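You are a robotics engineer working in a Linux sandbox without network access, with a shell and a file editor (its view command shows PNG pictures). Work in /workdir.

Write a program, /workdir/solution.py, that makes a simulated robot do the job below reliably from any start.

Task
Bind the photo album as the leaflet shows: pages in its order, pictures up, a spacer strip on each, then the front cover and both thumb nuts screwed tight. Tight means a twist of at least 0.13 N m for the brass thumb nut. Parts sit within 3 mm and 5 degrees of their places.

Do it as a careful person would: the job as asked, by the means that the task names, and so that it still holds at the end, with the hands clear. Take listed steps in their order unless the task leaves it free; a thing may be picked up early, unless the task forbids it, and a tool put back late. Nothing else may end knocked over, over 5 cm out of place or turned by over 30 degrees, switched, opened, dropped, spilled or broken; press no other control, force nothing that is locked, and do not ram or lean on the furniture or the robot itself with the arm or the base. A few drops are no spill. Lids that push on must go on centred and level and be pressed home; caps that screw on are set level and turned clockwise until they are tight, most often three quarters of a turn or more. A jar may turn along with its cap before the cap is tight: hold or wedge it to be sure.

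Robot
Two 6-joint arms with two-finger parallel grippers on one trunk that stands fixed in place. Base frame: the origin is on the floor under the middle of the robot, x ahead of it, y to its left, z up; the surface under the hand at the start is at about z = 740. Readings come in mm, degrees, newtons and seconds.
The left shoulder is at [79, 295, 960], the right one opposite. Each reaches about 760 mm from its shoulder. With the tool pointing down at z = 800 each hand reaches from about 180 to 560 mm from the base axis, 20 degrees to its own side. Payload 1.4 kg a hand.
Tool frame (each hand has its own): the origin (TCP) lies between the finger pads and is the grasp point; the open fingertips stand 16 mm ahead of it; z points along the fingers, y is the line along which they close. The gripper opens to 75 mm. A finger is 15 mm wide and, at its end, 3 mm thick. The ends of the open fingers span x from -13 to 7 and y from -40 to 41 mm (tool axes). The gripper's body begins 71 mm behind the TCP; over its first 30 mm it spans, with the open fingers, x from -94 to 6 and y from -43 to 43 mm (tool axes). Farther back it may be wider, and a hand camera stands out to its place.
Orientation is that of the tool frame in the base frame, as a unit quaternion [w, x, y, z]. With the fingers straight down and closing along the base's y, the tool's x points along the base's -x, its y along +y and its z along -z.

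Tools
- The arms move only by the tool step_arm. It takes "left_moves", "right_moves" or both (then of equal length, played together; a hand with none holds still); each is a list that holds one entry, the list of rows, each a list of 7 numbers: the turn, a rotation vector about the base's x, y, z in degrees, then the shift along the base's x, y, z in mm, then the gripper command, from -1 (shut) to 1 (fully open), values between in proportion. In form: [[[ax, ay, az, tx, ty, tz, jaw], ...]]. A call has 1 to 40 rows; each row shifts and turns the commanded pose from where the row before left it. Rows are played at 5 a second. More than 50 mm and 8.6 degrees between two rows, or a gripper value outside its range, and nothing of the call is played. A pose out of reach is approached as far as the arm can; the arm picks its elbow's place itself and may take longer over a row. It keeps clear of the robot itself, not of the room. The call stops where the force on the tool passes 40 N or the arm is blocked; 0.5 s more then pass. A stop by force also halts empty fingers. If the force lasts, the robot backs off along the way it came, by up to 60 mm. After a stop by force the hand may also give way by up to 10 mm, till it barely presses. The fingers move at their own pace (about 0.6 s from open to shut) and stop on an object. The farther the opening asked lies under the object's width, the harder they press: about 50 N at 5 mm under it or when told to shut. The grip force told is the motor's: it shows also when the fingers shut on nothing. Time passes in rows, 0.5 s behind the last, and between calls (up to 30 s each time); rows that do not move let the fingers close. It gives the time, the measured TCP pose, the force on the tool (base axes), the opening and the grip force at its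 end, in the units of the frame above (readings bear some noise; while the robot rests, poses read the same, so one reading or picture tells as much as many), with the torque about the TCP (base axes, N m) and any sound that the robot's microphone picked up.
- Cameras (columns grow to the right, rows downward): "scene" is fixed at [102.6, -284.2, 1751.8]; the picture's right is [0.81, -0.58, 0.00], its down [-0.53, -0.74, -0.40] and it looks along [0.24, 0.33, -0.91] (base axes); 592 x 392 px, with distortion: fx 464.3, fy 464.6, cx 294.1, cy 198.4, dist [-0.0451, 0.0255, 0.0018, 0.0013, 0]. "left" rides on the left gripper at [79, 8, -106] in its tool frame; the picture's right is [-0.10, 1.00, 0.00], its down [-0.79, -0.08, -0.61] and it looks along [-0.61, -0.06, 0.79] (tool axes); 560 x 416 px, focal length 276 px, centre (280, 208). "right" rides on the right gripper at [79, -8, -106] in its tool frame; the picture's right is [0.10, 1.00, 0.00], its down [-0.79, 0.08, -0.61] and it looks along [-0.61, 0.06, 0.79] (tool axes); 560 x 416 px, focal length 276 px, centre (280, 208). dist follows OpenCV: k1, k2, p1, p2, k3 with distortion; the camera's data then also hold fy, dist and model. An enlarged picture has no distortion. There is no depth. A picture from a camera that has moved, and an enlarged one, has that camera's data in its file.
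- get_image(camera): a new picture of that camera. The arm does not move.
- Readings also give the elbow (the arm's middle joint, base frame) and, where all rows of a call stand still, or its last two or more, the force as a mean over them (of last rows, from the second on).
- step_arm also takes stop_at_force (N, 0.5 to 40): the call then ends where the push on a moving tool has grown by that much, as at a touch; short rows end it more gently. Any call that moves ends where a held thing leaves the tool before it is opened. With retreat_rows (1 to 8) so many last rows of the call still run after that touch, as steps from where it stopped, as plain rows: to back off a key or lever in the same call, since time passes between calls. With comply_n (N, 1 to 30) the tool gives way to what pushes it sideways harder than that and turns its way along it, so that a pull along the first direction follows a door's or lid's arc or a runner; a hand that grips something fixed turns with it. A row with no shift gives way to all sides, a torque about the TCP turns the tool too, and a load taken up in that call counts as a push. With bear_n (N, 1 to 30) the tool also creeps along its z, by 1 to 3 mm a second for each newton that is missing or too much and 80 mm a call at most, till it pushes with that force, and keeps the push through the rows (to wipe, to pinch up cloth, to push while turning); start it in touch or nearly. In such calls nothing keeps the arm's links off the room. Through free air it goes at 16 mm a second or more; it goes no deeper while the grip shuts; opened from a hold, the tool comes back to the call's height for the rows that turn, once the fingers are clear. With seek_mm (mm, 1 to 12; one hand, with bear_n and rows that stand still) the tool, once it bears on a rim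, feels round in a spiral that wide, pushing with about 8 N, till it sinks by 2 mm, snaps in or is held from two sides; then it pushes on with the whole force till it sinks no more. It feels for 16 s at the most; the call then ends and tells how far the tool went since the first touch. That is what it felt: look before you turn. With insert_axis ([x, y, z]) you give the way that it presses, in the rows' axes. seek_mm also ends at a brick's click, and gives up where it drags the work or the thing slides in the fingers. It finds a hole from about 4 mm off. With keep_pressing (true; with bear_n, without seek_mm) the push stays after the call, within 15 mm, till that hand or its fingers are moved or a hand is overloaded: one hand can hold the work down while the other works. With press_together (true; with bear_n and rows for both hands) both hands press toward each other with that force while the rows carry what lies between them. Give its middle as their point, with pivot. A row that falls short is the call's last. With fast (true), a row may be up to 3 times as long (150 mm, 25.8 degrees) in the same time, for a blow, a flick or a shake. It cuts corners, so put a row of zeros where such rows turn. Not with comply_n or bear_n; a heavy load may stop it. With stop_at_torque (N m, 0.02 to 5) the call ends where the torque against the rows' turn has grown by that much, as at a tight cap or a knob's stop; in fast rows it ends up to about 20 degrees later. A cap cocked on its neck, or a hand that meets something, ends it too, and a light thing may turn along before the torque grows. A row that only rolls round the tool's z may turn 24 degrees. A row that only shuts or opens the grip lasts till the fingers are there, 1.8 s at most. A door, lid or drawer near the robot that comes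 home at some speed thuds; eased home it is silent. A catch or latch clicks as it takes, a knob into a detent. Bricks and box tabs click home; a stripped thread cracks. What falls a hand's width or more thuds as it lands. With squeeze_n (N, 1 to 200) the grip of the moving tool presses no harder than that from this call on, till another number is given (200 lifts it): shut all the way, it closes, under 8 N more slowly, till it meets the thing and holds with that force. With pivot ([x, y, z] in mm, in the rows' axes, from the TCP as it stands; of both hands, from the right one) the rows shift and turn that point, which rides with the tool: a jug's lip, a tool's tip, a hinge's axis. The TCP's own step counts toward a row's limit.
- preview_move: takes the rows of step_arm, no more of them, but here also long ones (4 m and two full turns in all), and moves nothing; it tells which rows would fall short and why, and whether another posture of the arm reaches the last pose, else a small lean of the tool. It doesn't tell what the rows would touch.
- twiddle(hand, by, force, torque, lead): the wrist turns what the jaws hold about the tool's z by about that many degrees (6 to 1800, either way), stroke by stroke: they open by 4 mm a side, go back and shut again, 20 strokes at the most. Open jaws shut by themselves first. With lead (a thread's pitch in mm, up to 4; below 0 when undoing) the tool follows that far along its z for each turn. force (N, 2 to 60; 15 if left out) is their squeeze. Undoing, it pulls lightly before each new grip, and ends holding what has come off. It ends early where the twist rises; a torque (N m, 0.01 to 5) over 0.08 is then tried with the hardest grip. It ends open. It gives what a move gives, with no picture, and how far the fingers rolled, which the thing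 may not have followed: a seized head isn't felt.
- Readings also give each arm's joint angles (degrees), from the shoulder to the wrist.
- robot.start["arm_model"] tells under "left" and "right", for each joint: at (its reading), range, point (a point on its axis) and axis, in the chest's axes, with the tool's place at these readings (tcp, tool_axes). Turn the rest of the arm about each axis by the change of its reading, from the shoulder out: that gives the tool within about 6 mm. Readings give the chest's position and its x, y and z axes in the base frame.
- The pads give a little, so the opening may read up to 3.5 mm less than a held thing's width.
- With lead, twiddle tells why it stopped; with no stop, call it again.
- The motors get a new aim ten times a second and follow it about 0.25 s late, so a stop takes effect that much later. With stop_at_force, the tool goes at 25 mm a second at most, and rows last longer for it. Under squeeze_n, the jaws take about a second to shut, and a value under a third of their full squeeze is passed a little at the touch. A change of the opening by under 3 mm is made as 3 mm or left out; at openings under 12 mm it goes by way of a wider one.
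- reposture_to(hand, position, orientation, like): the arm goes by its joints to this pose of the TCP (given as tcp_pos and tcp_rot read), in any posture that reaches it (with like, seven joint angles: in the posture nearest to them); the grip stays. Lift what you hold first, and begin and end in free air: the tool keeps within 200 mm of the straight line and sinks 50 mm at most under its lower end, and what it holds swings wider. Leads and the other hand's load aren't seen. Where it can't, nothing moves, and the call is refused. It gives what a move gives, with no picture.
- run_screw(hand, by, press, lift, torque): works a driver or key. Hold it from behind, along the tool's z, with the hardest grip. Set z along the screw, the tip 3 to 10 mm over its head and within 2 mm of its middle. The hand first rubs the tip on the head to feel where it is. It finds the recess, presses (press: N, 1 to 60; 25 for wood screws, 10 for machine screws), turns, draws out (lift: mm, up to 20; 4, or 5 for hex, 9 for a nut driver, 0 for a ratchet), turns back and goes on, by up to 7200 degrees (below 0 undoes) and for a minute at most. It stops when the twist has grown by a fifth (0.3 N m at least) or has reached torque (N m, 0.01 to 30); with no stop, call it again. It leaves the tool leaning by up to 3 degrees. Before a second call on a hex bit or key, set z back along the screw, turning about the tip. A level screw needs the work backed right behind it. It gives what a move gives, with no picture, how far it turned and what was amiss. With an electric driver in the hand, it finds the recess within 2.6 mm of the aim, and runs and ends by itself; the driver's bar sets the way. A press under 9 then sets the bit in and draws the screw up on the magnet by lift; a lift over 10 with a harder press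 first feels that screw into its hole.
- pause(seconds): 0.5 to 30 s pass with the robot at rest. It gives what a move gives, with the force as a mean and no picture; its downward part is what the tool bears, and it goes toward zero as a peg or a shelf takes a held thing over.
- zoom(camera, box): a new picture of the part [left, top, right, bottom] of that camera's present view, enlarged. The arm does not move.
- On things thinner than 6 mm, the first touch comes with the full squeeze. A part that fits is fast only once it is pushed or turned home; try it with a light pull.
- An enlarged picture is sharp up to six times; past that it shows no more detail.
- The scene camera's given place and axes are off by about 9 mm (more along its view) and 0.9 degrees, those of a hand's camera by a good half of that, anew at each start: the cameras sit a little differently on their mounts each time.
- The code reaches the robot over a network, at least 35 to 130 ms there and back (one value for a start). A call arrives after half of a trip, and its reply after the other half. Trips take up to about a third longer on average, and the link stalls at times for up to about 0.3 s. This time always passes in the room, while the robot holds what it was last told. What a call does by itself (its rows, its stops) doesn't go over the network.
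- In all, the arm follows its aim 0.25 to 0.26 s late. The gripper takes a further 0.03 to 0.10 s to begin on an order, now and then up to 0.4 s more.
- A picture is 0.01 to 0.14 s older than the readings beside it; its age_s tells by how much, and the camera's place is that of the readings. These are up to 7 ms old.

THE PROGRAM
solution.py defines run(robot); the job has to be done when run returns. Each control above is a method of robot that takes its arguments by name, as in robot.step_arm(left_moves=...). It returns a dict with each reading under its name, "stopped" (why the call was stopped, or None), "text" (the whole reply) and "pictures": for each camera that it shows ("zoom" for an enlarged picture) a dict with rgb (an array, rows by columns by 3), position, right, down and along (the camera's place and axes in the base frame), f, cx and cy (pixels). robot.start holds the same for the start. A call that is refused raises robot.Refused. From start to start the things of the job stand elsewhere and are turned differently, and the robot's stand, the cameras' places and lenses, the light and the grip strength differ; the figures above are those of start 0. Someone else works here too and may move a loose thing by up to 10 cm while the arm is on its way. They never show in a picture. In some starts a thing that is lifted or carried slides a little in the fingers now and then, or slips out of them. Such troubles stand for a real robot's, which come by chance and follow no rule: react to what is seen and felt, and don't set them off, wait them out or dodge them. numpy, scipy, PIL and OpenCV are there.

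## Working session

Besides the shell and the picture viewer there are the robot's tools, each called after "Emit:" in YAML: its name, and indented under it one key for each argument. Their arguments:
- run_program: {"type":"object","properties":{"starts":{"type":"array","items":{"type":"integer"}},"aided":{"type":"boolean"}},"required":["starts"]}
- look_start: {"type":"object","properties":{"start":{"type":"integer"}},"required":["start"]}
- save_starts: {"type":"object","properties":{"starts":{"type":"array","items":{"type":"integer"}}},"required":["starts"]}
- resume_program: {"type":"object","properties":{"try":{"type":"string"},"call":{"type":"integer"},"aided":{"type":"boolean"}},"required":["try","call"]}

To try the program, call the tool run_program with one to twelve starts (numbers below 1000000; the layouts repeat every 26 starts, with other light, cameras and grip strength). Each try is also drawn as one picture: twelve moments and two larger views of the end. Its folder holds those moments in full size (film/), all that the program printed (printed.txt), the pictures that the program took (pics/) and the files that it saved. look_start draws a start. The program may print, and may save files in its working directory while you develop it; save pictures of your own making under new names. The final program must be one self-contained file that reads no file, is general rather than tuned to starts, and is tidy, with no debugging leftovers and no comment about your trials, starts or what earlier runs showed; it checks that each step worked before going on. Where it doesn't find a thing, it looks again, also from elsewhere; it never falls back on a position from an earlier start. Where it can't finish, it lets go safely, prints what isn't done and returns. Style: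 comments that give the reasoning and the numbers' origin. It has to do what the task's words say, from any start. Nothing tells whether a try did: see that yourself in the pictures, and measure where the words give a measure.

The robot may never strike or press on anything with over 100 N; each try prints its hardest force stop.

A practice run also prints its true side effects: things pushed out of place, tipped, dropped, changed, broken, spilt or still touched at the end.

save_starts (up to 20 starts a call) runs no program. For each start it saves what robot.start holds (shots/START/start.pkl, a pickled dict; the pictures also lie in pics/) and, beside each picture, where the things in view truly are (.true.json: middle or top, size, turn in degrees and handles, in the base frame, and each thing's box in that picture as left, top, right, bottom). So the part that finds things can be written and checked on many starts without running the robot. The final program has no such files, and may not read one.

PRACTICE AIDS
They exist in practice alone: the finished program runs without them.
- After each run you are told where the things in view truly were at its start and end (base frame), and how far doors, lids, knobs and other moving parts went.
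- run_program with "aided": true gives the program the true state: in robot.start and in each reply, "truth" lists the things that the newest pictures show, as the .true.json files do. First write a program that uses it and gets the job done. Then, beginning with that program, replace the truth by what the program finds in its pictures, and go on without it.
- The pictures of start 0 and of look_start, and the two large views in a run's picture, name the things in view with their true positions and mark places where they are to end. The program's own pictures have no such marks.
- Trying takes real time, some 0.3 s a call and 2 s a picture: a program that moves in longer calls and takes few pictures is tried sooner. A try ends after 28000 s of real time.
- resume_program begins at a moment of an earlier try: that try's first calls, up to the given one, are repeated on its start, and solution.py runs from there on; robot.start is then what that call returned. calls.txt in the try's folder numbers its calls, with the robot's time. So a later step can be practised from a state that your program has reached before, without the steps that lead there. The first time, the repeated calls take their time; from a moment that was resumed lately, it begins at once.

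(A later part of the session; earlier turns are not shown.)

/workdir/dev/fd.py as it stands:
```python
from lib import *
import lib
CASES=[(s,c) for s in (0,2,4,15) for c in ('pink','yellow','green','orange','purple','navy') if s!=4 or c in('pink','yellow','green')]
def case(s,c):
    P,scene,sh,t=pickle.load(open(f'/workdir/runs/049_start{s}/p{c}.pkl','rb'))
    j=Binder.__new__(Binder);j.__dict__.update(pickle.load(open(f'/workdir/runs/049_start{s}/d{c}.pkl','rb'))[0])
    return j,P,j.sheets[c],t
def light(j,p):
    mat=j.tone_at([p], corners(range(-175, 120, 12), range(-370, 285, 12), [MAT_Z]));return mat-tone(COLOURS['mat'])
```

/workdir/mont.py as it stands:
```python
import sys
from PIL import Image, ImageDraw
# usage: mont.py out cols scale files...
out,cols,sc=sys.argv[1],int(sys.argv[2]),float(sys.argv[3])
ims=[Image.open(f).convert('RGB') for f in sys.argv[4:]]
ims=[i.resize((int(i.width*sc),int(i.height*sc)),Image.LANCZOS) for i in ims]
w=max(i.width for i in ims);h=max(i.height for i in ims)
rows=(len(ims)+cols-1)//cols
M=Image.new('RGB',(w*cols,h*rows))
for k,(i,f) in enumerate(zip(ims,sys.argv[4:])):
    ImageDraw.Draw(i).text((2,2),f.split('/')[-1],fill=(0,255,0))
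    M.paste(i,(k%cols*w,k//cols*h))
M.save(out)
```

```bash
cd /workdir; cat src/k_nuts.py; cat dev/drop2.py dev/drops2_run.py dev/resume_run.py dev/harness.py dev/lib.py dev/ed.py dev/build.py
```

```text
# ---------------------------------------------------------------- the thumb nuts
# The hand cannot stand upright over the farther post, so it swings round a nut on a cone,
# stroke by stroke.

PITCH = 1.0         # mm a turn: the posts are M6
LEAD_IN = 4.4       # mm that a nut drops over its post before the thread takes it
TWIST = 0.2         # N m to be felt: the 0.13 asked for and a margin for the readings' error


class Screwing:
    """The left hand's strokes round one post."""

    def __init__(self, rig, x):
        self.rig, self.arm = rig, rig.left
        self.tip = rig.album.T @ shift(x, 0, POST_HEIGHT)
        self.home = (inv(self.tip) @ rig.seat())[2, 3]      # the nut's height when it is down
        self.height = -LEAD_IN
        self.free = []          # twists read while the nut ran free: the joints' friction feigns them
        # Weigh long strokes against a small lean. Clockwise, the heading falls.
        headings, spans = np.arange(80, -141, -5), {}
        for lean in LEANS:
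            q, spare = self.arm.solve(np.array([self.tip @ shift(z=z) @ nut_grip(lean, heading)
                                                for z in (self.home, 8) for heading in headings]))
            roomy = rig.room(self.arm, q, [*rig.stack, *rig.nuts_on.values(), rig.album], 40, []) > 10
            for run in blobs(((spare > 4) & roomy).reshape(2, -1).all(0)[None], 8)[:1]:
                spans[lean] = headings[run[:, 0]]
        if not spans:
            raise Trouble("there is no room to turn a thumb nut")
        self.lean = max(spans, key=lambda lean: min(np.ptp(spans[lean]), 150) - 2.2 * lean)
        span = spans[self.lean]
        extra = max(0, len(span) - 37) // 2         # half a turn is enough
        self.first, self.last = span[extra], span[-1 - extra]
        self.middle = (self.first + self.last) / 2

    @property
    def heading(self):
        return heading_of(inv(self.tip) @ self.arm.tool(self.arm.aim) @ inv(nut_grip(self.lean)))

    def tool(self, heading, above=0.0):
        return self.tip @ shift(z=self.height + above) @ nut_grip(self.lean, heading)

    def swing(self, path, heading, above):
        for between in np.linspace(self.heading, heading, int(abs(heading - self.heading) / 7) + 2)[1:]:
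            path.to(self.arm.solve(self.tool(between, above), path.aim)[0], 50)
        return path

    def regrip(self, squeeze):
        path = self.swing(Path(self.arm).grip(34).rest(2), self.first, 1.5)
        self.rig.do(path.along((0, 0, -1)).rest(1).grip(0).rest(4), squeeze_n=squeeze)
        if abs(self.arm.opening - 2 * NUT_RADIUS) > 4:
            raise Trouble("the fingers have missed the thumb nut")

    def twist(self, heading):
        """Turn the nut on to this heading, bearing down a little, and return the twist felt.

        None if the move was cut short, as it is when the pads slip far round a nut that stands.
        """
        self.height = max(self.home, self.height - PITCH * (self.heading - heading) / 360)
        if self.rig.play(self.swing(Path(self.arm), heading, -1.5)):
            return None
        lever = (self.arm.tool()[:3, 3] - self.tip[:3, 3]) / 1000
        return (self.arm.torque + np.cross(lever, self.arm.force))[2]

    def stroke(self, squeeze, headings):
        """Take a new hold and turn through the headings, yielding the twist at each."""
        self.regrip(squeeze)
        return itertools.takewhile(lambda felt: felt is not None, map(self.twist, headings))

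    def run_down(self):
        """Turn till the nut meets the cover."""
        stops = np.linspace(self.first, self.last, 4)[1:]
        turns = (self.height - self.home) / PITCH + 1
        for _ in range(int(turns * 360 / (self.first - self.last)) + 1):
            felt = np.array(list(self.stroke(28, stops)))       # so the pads slip at about 0.19 N m
            note("stroke", round(self.height, 1), felt, self.arm.force, self.arm.opening)
            if len(felt) < len(stops):
                return
            if self.height > self.home + 1 or not self.free:
                self.free.append(felt)
            if len(self.free) > 3 and (felt - np.median(self.free, 0))[1:].mean() > 0.09:
                return

    def tighten(self):
        """Go on in small steps with the full squeeze; returns the twist that it ends with."""
        felt, friction = [0, 0, 0], max(0, np.median(self.free or 0.07))
        for _ in range(3):
            for twist in self.stroke(200, np.arange(self.first - 6, self.last, -6)):
                felt.append(twist - friction)
                if min(felt[-3:]) > TWIST:
                    note("tight", np.array(felt[3:]), round(friction, 2))
                    return np.median(felt[-3:])
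        note("not tight", np.array(felt[3:]), round(friction, 2))
        return np.median(felt[-10:])

    def arrive(self):
        self.rig.park(self.rig.right)
        self.rig.hover(self.arm, self.tool(self.middle, 30))
        self.rig.do(Path(self.arm).grip(40).line(self.tool(self.middle, 2), 6))

    def leave(self):
        path = self.swing(Path(self.arm).grip(36).rest(2), self.middle, 3)
        self.rig.play(path.along((0, 0, 35)).grip(75))

    def work(self):
        """Come to the nut, turn it down and tight, and leave. Returns the last twist."""
        self.arrive()
        try:
            if self.height > self.home + 1:
                self.run_down()
            return self.tighten()
        finally:
            self.leave()


class Binder(Rescuer):
    def __init__(self, robot):
        super().__init__(robot)
        self.nuts_on, self.screwings = {}, {}       # by the x of their posts
        self.to_do = ["finding the parts and reading the leaflet", "all of the binding"]

    def set_nut(self, nut, x):
        arm = self.left
        self.thread(arm, nut_on_tip(x), (0.3, -1, 0.7), LEAD_IN, 1)
        self.let_go(arm, self.album.T @ shift(x, 0, POST_HEIGHT - LEAD_IN))
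        self.nuts_on[x] = nut
        self.play(Path(arm).grip(36).rest(2).along((0, 0, 30)))
        self.screwings[x] = Screwing(self, x)
        self.screw_tight(x)

    def gap_under(self, nut, x):
        """How far a nut on its post is above the cover, seen from the side."""
        for aside in ASIDE[:3]:
            view = self.watch(self.left, (0, 1, 0.7) + aside)
            nut.T = self.seat() @ shift(x, 0, 2)
            close = self.shoot(self.left, view, around(nut, 15))
            share = fit([close], [nut], [Freedom(nut, (0.4, 0.4, 4, 0.5, 0.5, 0))], self.in_view())[0]
            note("nut gap", (inv(self.seat()) @ nut.T)[:3, 3], share)
            if share > 0.5:
                return (inv(self.seat()) @ nut.T)[2, 3]
        raise Lost("the thumb nut is not on its post")

    def screw_tight(self, x):
        hand = self.screwings[x]
        for _ in range(8):
            hand.tip = self.album.T @ shift(x, 0, POST_HEIGHT)
            twist = self.insist(self.left, [hand.work, lambda: 0])      # none counts after a mishap
            space = self.gap_under(self.nuts_on[x], x)
            hand.height = hand.home + max(space, 0)
            if space < 1.5 and twist > 0.15:
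                print(f"A thumb nut is down on the cover and takes a twist of {twist:.2f} N m.")
                return
        raise Trouble("a thumb nut does not come tight")

    def fit_loose(self, stock, make, take, put):
        """Take a strip or nut and put it on; one that has been moved or has slipped is found anew."""
        levels = [RAIL_Z, MAT_Z, self.seat()[2, 3] + 2]
        part = stock.pop(0) if stock else self.search_for(make, TRAY.mean(0), levels)
        for _ in range(6):
            try:
                self.insist(self.left, [partial(take, part)] * 3)
                return put(part)
            except Lost as why:
                print(f"Looking again, as {why}.")
                self.left.load = None
                self.scene = [body for body in self.scene if body is not part]
                part = self.search_for(make, part.T[:3, 3], levels)
        raise Trouble(f"the {part.name} gets lost again and again")

    def fit_sheet(self, sheet):
        """Take a sheet and put it on; one that has slipped is found anew, wherever it fell."""
        (grip, slope), shunned = self.plan_sheet(sheet), []
        note("slope", slope)
        for _ in range(8):
            try:
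                if norm(self.offsets(sheet, np.eye(4))[:, :2]).max() < 3 and sheet.T[2, 2] > 0.9:   # on the posts
                    return self.bed(sheet, self.left, self.watch(self.left, (0, 0.9, 1)))
                if norm(gap(sheet.T, in_slot(sheet)[0])) < 9:       # upright in a rack
                    self.insist(self.right, [partial(self.take_sheet, sheet, grip)] * 3)
                else:
                    self.rescue(sheet, grip, shunned)
                return self.lay_sheet(sheet, slope)
            except Lost as why:
                print(f"Looking again, as {why}.")
                self.left.load = self.right.load = None
                self.locate(sheet)
        raise Trouble(f"the {sheet.name} gets lost again and again")

    def fit_spacer(self):
        self.fit_loose(self.spacers, make_spacer, self.take_spacer, self.lay_spacer)

    def fit_nut(self, x):
        self.fit_loose(self.nuts, make_nut, partial(self.take_nut, x=x), partial(self.set_nut, x=x))

    def plan(self):
        """The steps of the leaflet, as pairs of a name and a deed."""
        self.take_stock()
        steps = []
        for colour in self.read_leaflet():
            steps += [(f"the {colour} page", partial(self.fit_sheet, self.sheets[colour])),
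                      ("its spacer strip", self.fit_spacer)]
        return steps + [("the front cover", partial(self.fit_sheet, self.sheets["navy"])),
                        ("the farther thumb nut", partial(self.fit_nut, POST_X)),
                        ("the nearer thumb nut", partial(self.fit_nut, -POST_X)),
                        ("trying the first nut again", partial(self.screw_tight, POST_X))]

    def bind(self):
        self.to_do, deeds = map(list, zip(*self.plan()))
        for deed in deeds:
            deed()
            self.to_do.pop(0)

    def stand_clear(self, arm):
        """Put back what a hand still holds, and take it out of the way."""
        if arm.load is not None and arm.opening > 0.4 * arm.load.width:
            self.travel(arm, self.reach(arm, shift(z=45) @ arm.taken_at), way=DESCENT)
            self.play(Path(arm).line(arm.taken_at, 4), stop_at_force=10)
            self.let_go(arm, arm.load.T)
            self.do(Path(arm).grip(min(75, arm.opening + 25)).rest(2).along((0, 0, 50)))
        arm.load = None
        self.park(arm)


def run(robot):
    binder = Binder(robot)
    try:
        binder.bind()
        print("The album is bound.")
    except (Trouble, robot.Refused) as why:
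        print(f"Stopped, as {why}. Not done: {', '.join(binder.to_do)}.")
    for arm in binder.arms:
        try:
            binder.stand_clear(arm)
        except (Trouble, robot.Refused) as why:
            print(f"The {arm.side} hand is not clear, as {why}.")
import sys; sys.path.insert(0,'/workdir/dev')
from harness import *
import traceback
def tr(j,part):
    T=[t for t in j.robot.get_image(camera='scene').get('truth',[]) if part.name in t['name']]
    if not T:return None
    C=apply(j.left.base,[t['centre'] for t in T]);known=np.array([b.T[:3,3] for b in j.scene if b.name==part.name and b is not part]+[(0,0,0)])
    k=cdist(C,known).min(1).argmax();return C[k].round().tolist(),T[k]['yaw'],T[k]['tilt']
def drop(j,part,rng):
    """practice only: open the fingers somewhere on the way"""
    arm=j.left
    place=nut_on_tip(POST_X*rng.choice([-1,1])) if part.rods else on_tips(0)
    goal=j.reach(arm,j.album.T@place@shift(z=22)@inv(arm.load_in_hand))
    path=Path(arm);Q=[arm.aim]
    for q in j.with_room(arm,lambda:j.route(arm,goal,15)):Q+=list(np.linspace(Q[-1],q,int(norm((q-Q[-1])*LEVERS)/12)+2)[1:])
    frac=rng.uniform(0,1);n=max(1,int(frac*len(Q)))
    for q in Q[n%3 or 3:n+1:3]:path.to(q,45)
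    path.jaw=part.width+5;path.to(Q[min(n+1,len(Q)-1)],45).rest(4)
    arm.load=None;j.play(path);part.T=arm.tool()@arm.load_in_hand;print('DROP',part.name,round(frac,2),arm.tool()[:3,3])
    j.play(Path(arm).along((0,0,30)));j.park(arm)
def trial(j,part,rng,n,dropped=False):
    """drop it n times, then lay it on"""
    nut=bool(part.rods);left=[n];first=[dropped]
    def take(p):
        if first.pop() if first else 0:raise Lost('dropped')
        j.take_nut(p,POST_X) if nut else j.take_spacer(p)
    def put(p):
        print('RESULT held',j.left.opening)
        if left[0]:
            left[0]-=1;drop(j,p,rng);print('truth',tr(j,p));snap(j,f'e{j.robot.n}',part=p);raise Lost('dropped')
        j.stand_clear(j.left) if nut else j.lay_spacer(p)
    try:j.fit_loose([part],make_nut if nut else make_spacer,take,put)
    except Trouble as e:
        print('RESULT FAIL',e,[f.name for f in traceback.extract_tb(e.__traceback__)][2:])
        for a in j.arms:j.stand_clear(a)
        print('truth',tr(j,part))
    j.park(j.right)
import sys; sys.path.insert(0,'/workdir/dev')
from drop2 import *
@guarded
def run(robot):
    j=begin(robot,Binder);steps=j.plan();rng=np.random.default_rng(int(abs(robot.start['right_tcp_pos'][0])*10));steps[0][1]();j.park(j.right)
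    for p in j.nuts[:2]+j.spacers[:3]:print('==',p.name,j.robot.n);trial(j,p,rng,2)
import sys; sys.path.insert(0,'/workdir/dev')
from drop import *
import glob,re
@guarded
def run(robot):
    best=None
    for f in glob.glob('/workdir/runs/05[1-9]_start*/d*.pkl')+glob.glob('/workdir/runs/0[6-9]?_start*/d*.pkl'):
        d=pickle.load(open(f,'rb'))[0];e=norm(d['right'].reading[:3,3]-robot.start['right_tcp_pos'])
        if best is None or e<best[0]:best=e,f
    run,c=best[1].split('/')[-2:];print(run,c,best[0]);again(robot,run,c[1:-4],True)
import lib,os
from lib import *
class Count:
    def __init__(s,r,n=0):s.r=r;s.n=n;s.start=r.start;s.Refused=r.Refused;s.last=None
    def __getattr__(s,k):
        f=getattr(s.r,k)
        def g(**kw):
            s.n+=1;s.last=f(**kw)
            for l in s.last['text'].splitlines():
                if 'sound' in l or 'heard' in l:print('! call',s.n,l[:120])
            return s.last
        return g
S=dict(job=None,quiet=False,k=0)
_fit=lib.fit
def fit(pictures,bodies,freedoms,scene,*a,**kw):
    T0=[f.things[0].T for f in freedoms];r=_fit(pictures,bodies,freedoms,scene,*a,**kw);n=S['job'].robot.n;S['k']+=1
    os.makedirs('o',exist_ok=True)
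    for i,p in enumerate(pictures[:2]):cv2.imwrite(f'o/{n:04d}_{S["k"]}{"ab"[i]}.jpg',overlay(p,bodies,scene)[...,::-1])
    if S.get('keep'):S['rec'].append(pickle.loads(pickle.dumps((n,[(cv2.imencode('.png',p.rgb)[1],p.f,p.centre,p.view.T,cv2.imencode('.png',p.hidden)[1]) for p in pictures],bodies,scene))))
    with open('fits.txt','a') as o:print(n,S['k'],[b.name for b in bodies],r,*[gap(f.things[0].T,t) for f,t in zip(freedoms,T0)],file=o)
    return r
lib.fit=fit
def begin(robot,cls):
    S['job']=j=cls(Count(robot));return j
def snap(j,name,**extra):
    r=j.robot;j.robot=None;pickle.dump((j.__dict__,r.start,r.n,extra),open(f'{name}.pkl','wb'));j.robot=r;print('SNAP',name,r.n)
def load(robot,cls,path):
    d,st,n,extra=pickle.load(open('/workdir/runs/'+path+'.pkl','rb'));c=Count(robot,n);c.start=st;j=cls(c);j.__dict__.update(d);j.robot=c;S['job']=j;return j,extra
def truth(j,word):
    return [(t['name'][:6],t.get('centre'),t.get('yaw'),t.get('tilt'),t.get('foot_top_z')) for t in j.robot.get_image(camera='scene')['truth'] if word in t['name']]
def keep(p,name):cv2.imwrite(f'{name}.png',p.rgb[...,::-1])

def unrec(path):
    out=[]
    for n,ps,bodies,scene in pickle.load(open('/workdir/runs/'+path+'/rec.pkl','rb')):
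        P=[]
        for im,f,c,T,h in ps:
            p=Picture(dict(rgb=cv2.imdecode(im,1),f=f,cx=c[0]+.5,cy=c[1]+.5),View(T));p.hidden=cv2.imdecode(h,0);P.append(p)
        out.append((n,P,bodies,scene))
    return out
def guarded(f):
    def run(robot):
        S['rec']=[]
        import contextlib,traceback
        with open('log.txt','w') as o:
            try:
                with contextlib.redirect_stdout(o):f(robot)
            except Exception as e:traceback.print_exc(file=o);print('FAILED',repr(e))
        pickle.dump(S['rec'],open('rec.pkl','wb'))
    return run

def tstate(j):
    A=None;out=[]
    T=j.robot.get_image(camera='scene').get('truth',[])
    return ' '.join(f"{t['name'].replace('album ','')[:6]}{[int(c) for c in t['centre']]}/{t['tilt']}" for t in T if any(w in t['name'] for w in('page','spacer','cover','nut')))
def full(robot,frm=None,upto=99):
    """whole job with snapshots after each step; frm='RUN/k' resumes"""
    if frm:
        j,x=load(robot,Binder,frm);k0=x['k'];order=x['order']
        j.take_stock=lambda:None;j.read_leaflet=lambda:order
        steps=j.plan();del j.take_stock,j.read_leaflet
    else:
        j=begin(robot,Binder);steps=j.plan();k0=0;order=[n.split()[1] for n,_ in steps[:10:2]];print(order);snap(j,'0',k=0,order=order)
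    for k in range(k0,min(upto,len(steps))):
        print('==',k,steps[k][0],j.robot.n);steps[k][1]();snap(j,str(k+1),k=k+1,order=order)
    if upto>14:
        for a in j.arms:j.stand_clear(a)
        print('DONE')
    return j
# development view of the program: all parts in one namespace
import glob as _g,sys as _s
for _f in sorted(_g.glob(getattr(_s,'SRC','/workdir/src')+'/[a-z]_*.py')): exec(compile(open(_f).read(),_f,'exec'))
import pickle,time
note=print
np.set_printoptions(precision=2,suppress=True,linewidth=170)
def overlay(pic,bodies,scene,S=1.5,mask=True):
    im=pic.rgb.copy()
    im=cv2.resize(im,None,fx=S,fy=S,interpolation=cv2.INTER_CUBIC)
    if mask:
        cs,_=cv2.findContours(cv2.resize(pic.hidden,im.shape[1::-1]),cv2.RETR_LIST,cv2.CHAIN_APPROX_NONE);cv2.drawContours(im,cs,-1,(0,200,255),1)
    if bodies:
        e=Edges(pic,bodies,scene)
        if len(e.u):
            o,w=e.candidates(3);ok=((abs(o)<1.3)&(w>0)).any(1)
            for u,k,t in zip(e.u,ok,e.telling):cv2.circle(im,tuple(np.round(((u+.5)*S-.5)*8).astype(int)),7,(0,255,0) if k else(255,0,0) if t else (255,160,160),-1,cv2.LINE_AA,3)
    return im
def sheet(ims,cols,f='/workdir/v/a.png',size=None):
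    if size:ims=[cv2.resize(i,size,interpolation=cv2.INTER_AREA) for i in ims]
    h=max(i.shape[0] for i in ims);w=max(i.shape[1] for i in ims);M=np.zeros((h*-(-len(ims)//cols),w*cols,3),np.uint8)
    for k,i in enumerate(ims):M[k//cols*h:k//cols*h+i.shape[0],k%cols*w:k%cols*w+i.shape[1]]=i
    cv2.imwrite(f,M[...,::-1])
def sub(f,a,b):
    import glob
    f=glob.glob(f'/workdir/src/{f}_*.py')[0] if len(f)==1 else f
    s=open(f).read();assert s.count(a)==1,(f,s.count(a),a);open(f,'w').write(s.replace(a,b))
def cut(f,a,b,new):
    """replace from a up to (not including) b; b None = end"""
    import glob
    f=glob.glob(f'/workdir/src/{f}_*.py')[0]
    s=open(f).read();i=s.index(a);j=len(s) if b is None else s.index(b,i+1);open(f,'w').write(s[:i]+new+s[j:])
import glob,re
doc=open('/workdir/src/doc.txt').read()
out=doc+''.join(open(f).read() for f in sorted(glob.glob('/workdir/src/[a-z]_*.py')))
out=''.join(l for l in out.splitlines(True) if not l.strip().startswith('note('))
assert 'note(' not in out
compile(out,'s','exec')
open('/workdir/solution.py','w').write(out);print(len(out.splitlines()),'lines')
```

```bash
cd /workdir; ls runs/058_start3/o | sed -n '100,125p' | tr '\n' ' '; echo; grep -n "" runs/058_start3/log.txt | sed -n '20,75p' | cut -c1-200; python mont.py v/a.png 3 0.6 runs/058_start3/o/0149_109a.jpg runs/058_start3/o/0150_110a.jpg runs/058_start3/o/0154_112a.jpg runs/058_start2/o/0167_111a.jpg runs/058_start2/o/0171_114a.jpg
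```

```text
0102_93a.jpg 0104_94a.jpg 0106_95a.jpg 0115_96a.jpg 0115_97a.jpg 0116_98a.jpg 0118_99a.jpg 0119_100a.jpg 0121_101a.jpg 0123_102a.jpg 0125_103a.jpg 0135_104a.jpg 0136_105a.jpg 0138_106a.jpg 0140_107a.jpg 0149_108a.jpg 0149_109a.jpg 0150_110a.jpg 0153_111a.jpg 0154_112a.jpg 0157_113a.jpg 0157_114a.jpg 0158_115a.jpg 0160_116a.jpg 0161_117a.jpg 0164_118a.jpg 
20:DROP thumb nut 0.21 [-72.39  31.59 857.07]
21:truth ([-92.0, 28.0, 757.0], -95.0, 0)
22:SNAP e83 83
23:Looking again, as dropped.
24:spot thumb nut [-130.27  140.28  758.57] 0 0.78
25:Looking again, as the thumb nut is no longer where it was.
26:spot thumb nut [-132.5   142.74  758.14] 0 0.58
27:spot thumb nut [ 72.18 -66.51 746.77] 0 0.43
28:spot thumb nut [-72.95  28.38 747.6 ] 0 0.94
29:  grip miss [-0.35 -0.27  4.08]  grip miss [-0.37 -0.74  0.01]opening thumb nut 20.9
30:RESULT held 20.9
31:DROP thumb nut 0.44 [-95.4   27.93 853.31]
32:truth ([-111.0, 22.0, 756.0], -109.0, 0)
33:SNAP e112 112
34:Looking again, as dropped.
35:spot thumb nut [-93.04  21.87 747.37] 0 0.68
36:  grip miss [-1.71  1.09  2.32]  grip miss [ 3.1  -2.72  2.1 ]  grip miss [-0.73  0.37 -0.29]opening thumb nut 21.1
37:RESULT held 21.1
38:== thumb nut 132
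39:  grip miss [-0.02 -0.69  3.55]  grip miss [ 0.45 -0.18  0.3 ]opening thumb nut 21.1
40:RESULT held 21.1
41:DROP thumb nut 0.89 [ 13.38  77.32 868.7 ]
42:truth ([-1.0, 75.0, 797.0], 86.0, 0)
43:SNAP e146 146
44:Looking again, as dropped.
45:spot thumb nut [-91.89  27.22 758.68] 0 0.7
46:Looking again, as the thumb nut is no longer where it was.
47:spot thumb nut [-96.42  25.43 758.72] 0 0.63
48:Looking again, as the thumb nut is no longer where it was.
49:spot thumb nut [-96.22  25.68 758.75] 0 0.56
50:spot thumb nut [ 71.05 -21.67 746.79] 0 0.46
51:spot thumb nut [ 70.77  10.24 746.78] 0 0.46
52:spot thumb nut [ 72.19  62.1  746.84] 0 0.56
53:spot thumb nut [ 17.63  70.99 788.03] 0 0.42
54:spot thumb nut [-91.89  22.3  758.64] 0 0.67
55:Looking again, as the thumb nut is no longer where it was.
56:spot thumb nut [-96.31  26.93 758.76] 0 0.48
57:spot thumb nut [ -0.89 -92.59 746.8 ] 0 0.0
58:spot thumb nut [ 76.1  -94.72 746.75] 0 0.0
59:spot thumb nut [ 146.21 -240.41  740.  ] 0 0.19
60:spot thumb nut [ 174.48 -124.81  739.99] 0 0.15
61:spot thumb nut [ 17.35 -92.76 746.81] 0 0.0
62:spot thumb nut [ 40.47 -92.94 746.51] 0 0.0
63:spot thumb nut [ 17.01  71.7  788.75] 0 0.42
64:spot thumb nut [ 33.35 -57.34 790.76] 0 0.29
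65:spot thumb nut [-25.55 -63.3  789.6 ] 0 0.14
66:spot thumb nut [-91.51  20.38 758.46] 0 0.86
67:Looking again, as the thumb nut is no longer where it was.
68:spot thumb nut [-96.27  26.77 758.77] 0 0.5
69:spot thumb nut [ 178.77 -112.4   739.92] 0 0.14
70:spot thumb nut [ 16.58  70.97 787.93] 0 0.52
71:spot thumb nut [ 73.89 -93.83 746.67] 0 0.0
72:spot thumb nut [ 175.27 -122.86  740.08] 0 0.16
73:spot thumb nut [ 171.39 -140.36  739.92] 0 0.15
74:spot thumb nut [ 147.8  -237.44  739.77] 0 0.21
75:spot thumb nut [ 16.4   72.   788.49] 0 0.54
```

View /workdir/v/a.png

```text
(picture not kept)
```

```bash
cd /workdir; for r in 058_start2 058_start3; do echo $r; grep -E "^(==|DROP|truth|SNAP|RESULT|spot spacer|Trying)" runs/$r/log.txt | sed -n '/== spacer/,$p' | cut -c1-150; done; cat dev/dry2.py | head -40
```

```text
058_start2
== spacer strip 247
RESULT held 19.6
DROP spacer strip 0.96 [ -2.2   61.63 858.13]
truth ([7.0, 79.0, 754.0], -90.0, 0)
SNAP e260 260
spot spacer strip [  3.97  94.3  750.68] 0 0.75
Trying again, as the left hand has no reach or no room for a grip.
Trying again, as the left hand has no reach or no room for a grip.
RESULT FAIL the left hand has no reach or no room for a grip ['insist', 'take', 'take_spacer', 'choose']
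truth ([27.0, 238.0, 766.0], -90.0, 0)
== spacer strip 276
RESULT held 19.2
DROP spacer strip 0.32 [-48.94 125.61 863.57]
truth ([-44.0, 115.0, 764.0], -103.0, 12)
SNAP e289 289
spot spacer strip [-48.02 129.6  758.48] 167 0.82
RESULT held 19.6
DROP spacer strip 0.32 [-19.91 136.3  869.27]
truth ([-36.0, 86.0, 761.0], 87.0, 154)
SNAP e306 306
spot spacer strip [ 25.6  154.82 761.98] 154 0.82
RESULT held 19.2
== spacer strip 359
RESULT held 19.6
DROP spacer strip 0.82 [  0.86  82.   852.84]
truth ([-36.0, 82.0, 761.0], 97.0, 151)
SNAP e372 372
spot spacer strip [-40.19  99.74 757.87] 14 0.26
spot spacer strip [-40.93  99.49 757.61] 12 0.22
spot spacer strip [-39.75  97.16 756.06] 6 0.88
Trying again, as the left hand has no reach or no room for a grip.
Trying again, as the left hand has no reach or no room for a grip.
RESULT FAIL the left hand has no reach or no room for a grip ['insist', 'take', 'take_spacer', 'choose']
truth ([13.0, 77.0, 763.0], -91.0, 29)
058_start3
== spacer strip 244
RESULT held 19.6
DROP spacer strip 0.36 [-54.23 204.21 830.01]
truth ([-78.0, 210.0, 768.0], -89.0, 0)
SNAP e257 257
spot spacer strip [-60.91 208.6  761.94] 1 0.73
RESULT held 19.8
DROP spacer strip 0.32 [-23.75 189.83 851.37]
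truth ([-46.0, 177.0, 766.0], -67.0, 17)
SNAP e276 276
spot spacer strip [-76.69 181.19 746.97] 178 0.32
spot spacer strip [-76.5  179.28 747.06] 175 0.68
Trying again, as the left hand has no reach or no room for a grip.
Trying again, as the left hand has no reach or no room for a grip.
RESULT FAIL the left hand has no reach or no room for a grip ['insist', 'take', 'take_spacer', 'choose']
truth ([-45.0, 176.0, 766.0], -67.0, 17)
== spacer strip 290
spot spacer strip [-26.99 170.38 758.59] 10 0.17
spot spacer strip [-249.91  148.31  739.98] 90 0.37
spot spacer strip [-29.13 177.59 759.69] 21 0.89
RESULT held 0.0
DROP spacer strip 0.07 [-31.   163.74 787.4 ]
truth ([-47.0, 185.0, 764.0], -75.0, 8)
SNAP e326 326
spot spacer strip [ 17.22 216.01 760.52] 175 0.78
spot spacer strip [ 16.23 221.96 760.24] 169 0.74
RESULT held 19.3
DROP spacer strip 0.54 [ 20.54  86.09 890.1 ]
truth ([7.0, 102.0, 767.0], 95.0, 149)
SNAP e361 361
spot spacer strip [-34.13 167.12 757.82] 60 0.74
Trying again, as the left arm stopped: stopped in row 6 (left hand): the force on the tool passed its limit at 42 N (the readings are from after the s
Trying again, as the left arm stopped: stopped in row 8 (left hand): the force on the tool passed its limit at 42 N (the readings are from after the s
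RESULT FAIL the left arm stopped: stopped in row 7 (left hand): the force on the tool passed its limit at 41 N (the readings are from after the stop);
truth ([8.0, 99.0, 762.0], 95.0, 171)
== spacer strip 421
RESULT held 19.3
DROP spacer strip 0.36 [ 36.44 133.13 879.94]
truth ([9.0, 99.0, 762.0], 95.0, 171)
SNAP e437 437
spot spacer strip [ 36.85 128.3  758.88] 16 0.8
RESULT held 19.3
DROP spacer strip 0.01 [ 31.13 136.7  777.59]
truth ([10.0, 96.0, 762.0], 94.0, 138)
SNAP e465 465
spot spacer strip [ 33.88 134.07 758.85] 15 0.65
RESULT held 19.4
RESULT FAIL the spacer strip does not lie in its place on the posts ['put', 'lay_spacer', 'bed']
truth ([9.0, 94.0, 756.0], 89.0, 180)
"""dry run of the rescue from the poses found in the drop pictures"""
import os
from dry import *
import fd
if not os.path.exists('/workdir/dev/poses.pkl'):
    out={}
    for s,c in fd.CASES:
        j,P,sh,t=fd.case(s,c);T,sup=guess_sheet([Sighting(p,c,j.scene,fd.light(j,p)) for p in P])
        if norm(T[:3,3]+({0:(435,45),2:(535,45),4:(485,45),15:(485,95)}[s]+(0,))-t['centre'])<15:
            T[:3,3]=np.array(t['centre'])-({0:(435,45),2:(535,45),4:(485,45),15:(485,95)}[s]+(0,))
            if (T[2,2]>0)!=(t['tilt']<90):T=T@turn(y=180)
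            out[s,c]=T
    pickle.dump(out,open('/workdir/dev/poses.pkl','wb'))
P=pickle.load(open('/workdir/dev/poses.pkl','rb'))
lib.note=lambda *a,**k:print('   ',*a) if a[0] in('pinch','meeting','holds') else None
import traceback
ORDER=['pink','yellow','green','orange','purple','navy']
for n,((s,c),T) in enumerate(P.items()):
    if sys.argv[1:] and str(n) not in sys.argv[1:]:continue
    j=make(s,Binder);j.plan();sh=j.sheets[c];t=time.time()
    for o in ORDER[:ORDER.index(c)]:j.scene.remove(j.sheets[o])
    grip,slope=j.plan_sheet(sh);sh.T=T@inv(MIDDLE);j.orient=lambda *a:True;print(n,s,c,T[:3,3],T[:3,2])
    try:j.rescue(sh,grip,[]);j.lay_sheet(sh,slope)
    except Trouble as e:print('  FAIL',e,[f.name for f in traceback.extract_tb(e.__traceback__)][1:])
    print('    t',round(time.time()-t),flush=True)
```

```bash
cd /workdir; tail -42 runs/058_start3/log.txt | cut -c1-190 | head -30; ls runs/058_start3/o | awk -F_ '$1>276 && $1<290' | tr '\n' ' '; echo;  ls runs/058_start3/o | awk -F_ '$1>361 && $1<385' | tr '\n' ' '; echo; ls runs/058_start2/o | awk -F_ '($1>260 && $1<270)||($1>372)' | tr '\n' ' '; ls runs/058_start3/o | tail -3
```

```text
! hangs 13.088574199962759
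watch [  0.67  64.66 785.  ] 0.2 [-39. 116. 162.]
spacer strip seated 0 [ 0.41 -0.8   0.59  0.01  0.14  0.51] 0.15
spacer strip seated 26 [ 0.24  0.59 24.88 -0.01  0.01 -0.07] 0.13
spacer strip seated 6 [ 0.18 -0.21 12.29  2.1  -2.87 -0.13] 0.4
spacer strip seated 15 [ 0.13 -0.09 12.53  2.09 -2.75 -0.16] 0.4
spacer strip seated 28 [-0.12  0.3  13.2   2.31 -2.56 -0.21] 0.36
! hangs None
watch [  0.39  64.74 785.  ] 0.08 [ 60. 104. 163.]
spacer strip seated 0 [-0.88 -0.92  0.75  0.01  0.04  0.19] 0.26
spacer strip seated 26 [ 0.02  1.26 24.44 -0.01  0.03  0.32] 0.31
spacer strip seated 6 [-0.24 -0.1   8.02  8.28 -8.   -0.18] 0.86
! hangs 12.605935310027526
watch [  0.7  64.9 785. ] -0.15 [  4. 142. 156.]
spacer strip seated 0 [-0.82  0.43 -0.79 -0.03  0.12  0.42] 0.31
spacer strip seated 26 [-0.4   0.63 24.92 -0.    0.08  0.18] 0.14
spacer strip seated 6 [ 0.15  0.01  9.55  3.85 -7.98 -0.38] 0.63
spacer strip seated 15 [ 0.16  0.08  9.77  3.16 -7.98 -0.46] 0.62
spacer strip seated 28 [ 0.13  0.11  9.96  2.28 -8.03 -0.54] 0.62
! hangs 14.133303259024562
watch [  0.76  65.24 785.  ] -0.22 [  4. 125. 163.]
spacer strip seated 0 [-0.33  0.53 -0.22 -0.02  0.11  0.35] 0.44
spacer strip seated 26 [ 0.37  0.55 24.84 -0.02  0.09  0.34] 0.1
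spacer strip seated 6 [ 0.23 -0.33  9.13  3.38 -7.63 -0.65] 0.61
spacer strip seated 15 [ 0.28 -0.1   9.62  2.74 -7.77 -0.62] 0.59
spacer strip seated 28 [ 0.22  0.12 10.03  2.24 -8.3  -0.29] 0.62
! hangs 13.499263016445573
watch [  1.    64.76 785.  ] 0.22 [-45. 114. 171.]
spacer strip seated 0 [ 0.43 -0.76  0.61  0.01  0.13  0.43] 0.18
spacer strip seated 26 [-0.3   0.47 24.85 -0.02  0.02 -0.13] 0.12
0279_260a.jpg 0279_261a.jpg 0279_262a.jpg 0279_263a.jpg 0280_264a.jpg 0283_265a.jpg 0283_266a.jpg 0283_267a.jpg 0284_268a.jpg 
0364_308a.jpg 0364_309a.jpg 0365_310a.jpg 0367_311a.jpg 0367_312a.jpg 0367_313a.jpg 0368_314a.jpg 0370_315a.jpg 0372_316a.jpg 0374_317a.jpg 0376_318a.jpg 0378_319a.jpg 0380_320a.jpg 
0263_262a.jpg 0263_263a.jpg 0263_264a.jpg 0266_265a.jpg 0269_266a.jpg 0269_267a.jpg 0375_316a.jpg 0375_317a.jpg 0376_318a.jpg 0379_319a.jpg 0382_320a.jpg 0382_321a.jpg 0383_322a.jpg 0386_323a.jpg 0386_324a.jpg 0386_325a.jpg 0386_326a.jpg 0386_327a.jpg 0386_328a.jpg 0389_329a.jpg 0389_330a.jpg 0390_331a.jpg 0587_441a.jpg
0588_442a.jpg
0588_442b.jpg
```

```bash
cd /workdir; python mont.py v/a.png 3 0.6 runs/058_start3/o/0284_268a.jpg runs/058_start3/o/0368_314a.jpg runs/058_start3/o/0374_317a.jpg runs/058_start2/o/0390_331a.jpg runs/058_start3/o/0588_442a.jpg runs/058_start3/o/0283_267a.jpg; grep -n "SNAP e465" -A22 runs/058_start3/log.txt | cut -c1-260
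```

```text
148:SNAP e465 465
149-Looking again, as dropped.
150-spot spacer strip [ 33.88 134.07 758.85] 15 0.65
151-  grip miss [ 1.63 -1.42  6.96]  grip miss [ 0.28 -0.65 -0.58]opening spacer strip 19.4
152-RESULT held 19.4
153-watch [ -0.06  64.49 785.  ] -0.03 [  -2. -199.  222.]
154-     seen [0.93 0.77 0.88 0.89] 2 in hand [-0.46 -0.03 10.11]     seen [0.93 0.71 0.96 0.86] 1.0 miss [ 1.3  -0.7   2.74  0.22 -0.32  0.04]
155-     seen [0.91 0.74 0.92 0.88] 1.0 miss [-0.19  0.3  -0.97 -0.42  0.37  0.12]
156-     seen [0.84 0.73 0.89 0.87] 1.0 down [-0.92 -0.16 -4.63 -0.92 -0.39 -4.3 ] [-0.16 -0.39] [-1.   0.1  1. ]
157-     seen [0.76 0.79 0.84 0.79] 1.0 sink [  0.72  -0.6  -10.14   0.72  -1.01 -10.33] 14.9
158-     seen [0.87 0.79 0.86 0.85] 1.0 sink [  0.78  -0.28 -10.11   0.78  -0.9   -9.78] 15.0
159-     seen [0.79 0.79 0.85 0.82] 1.0 sink [  0.77  -0.27 -10.05   0.76  -1.04 -10.2 ] 14.8
160-     seen [0.85 0.8  0.86 0.83] 1.0 sink [  0.65   0.23 -10.71   0.63  -0.98 -10.21] 14.5
161-     seen [0.85 0.81 0.85 0.83] 1.0 sink [  0.62   0.29 -11.2    0.6   -0.89 -10.21] 14.2
162-spacer strip seated 0 [-0.04  0.47  0.53 -0.03  0.04 -0.13] 0.32
163-spacer strip seated 26 [-0.42 -0.22 25.46  0.02  0.15 -0.43] 0.18
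164-spacer strip seated 6 [ 0.13  0.07  9.26  3.57 -8.    0.42] 0.84
165-! hangs 13.879870806391507
166-watch [ -0.11  64.71 785.  ] -0.0 [  1. 136. 166.]
167-spacer strip seated 0 [ 0.07  0.67 -0.44 -0.04  0.09  0.42] 0.46
168-spacer strip seated 26 [-0.03  0.51 25.09 -0.03  0.07  0.12] 0.14
169-spacer strip seated 6 [ 0.35  0.01  8.65  8.03 -7.74 -0.2 ] 0.92
170-! hangs 13.088574199962759
```

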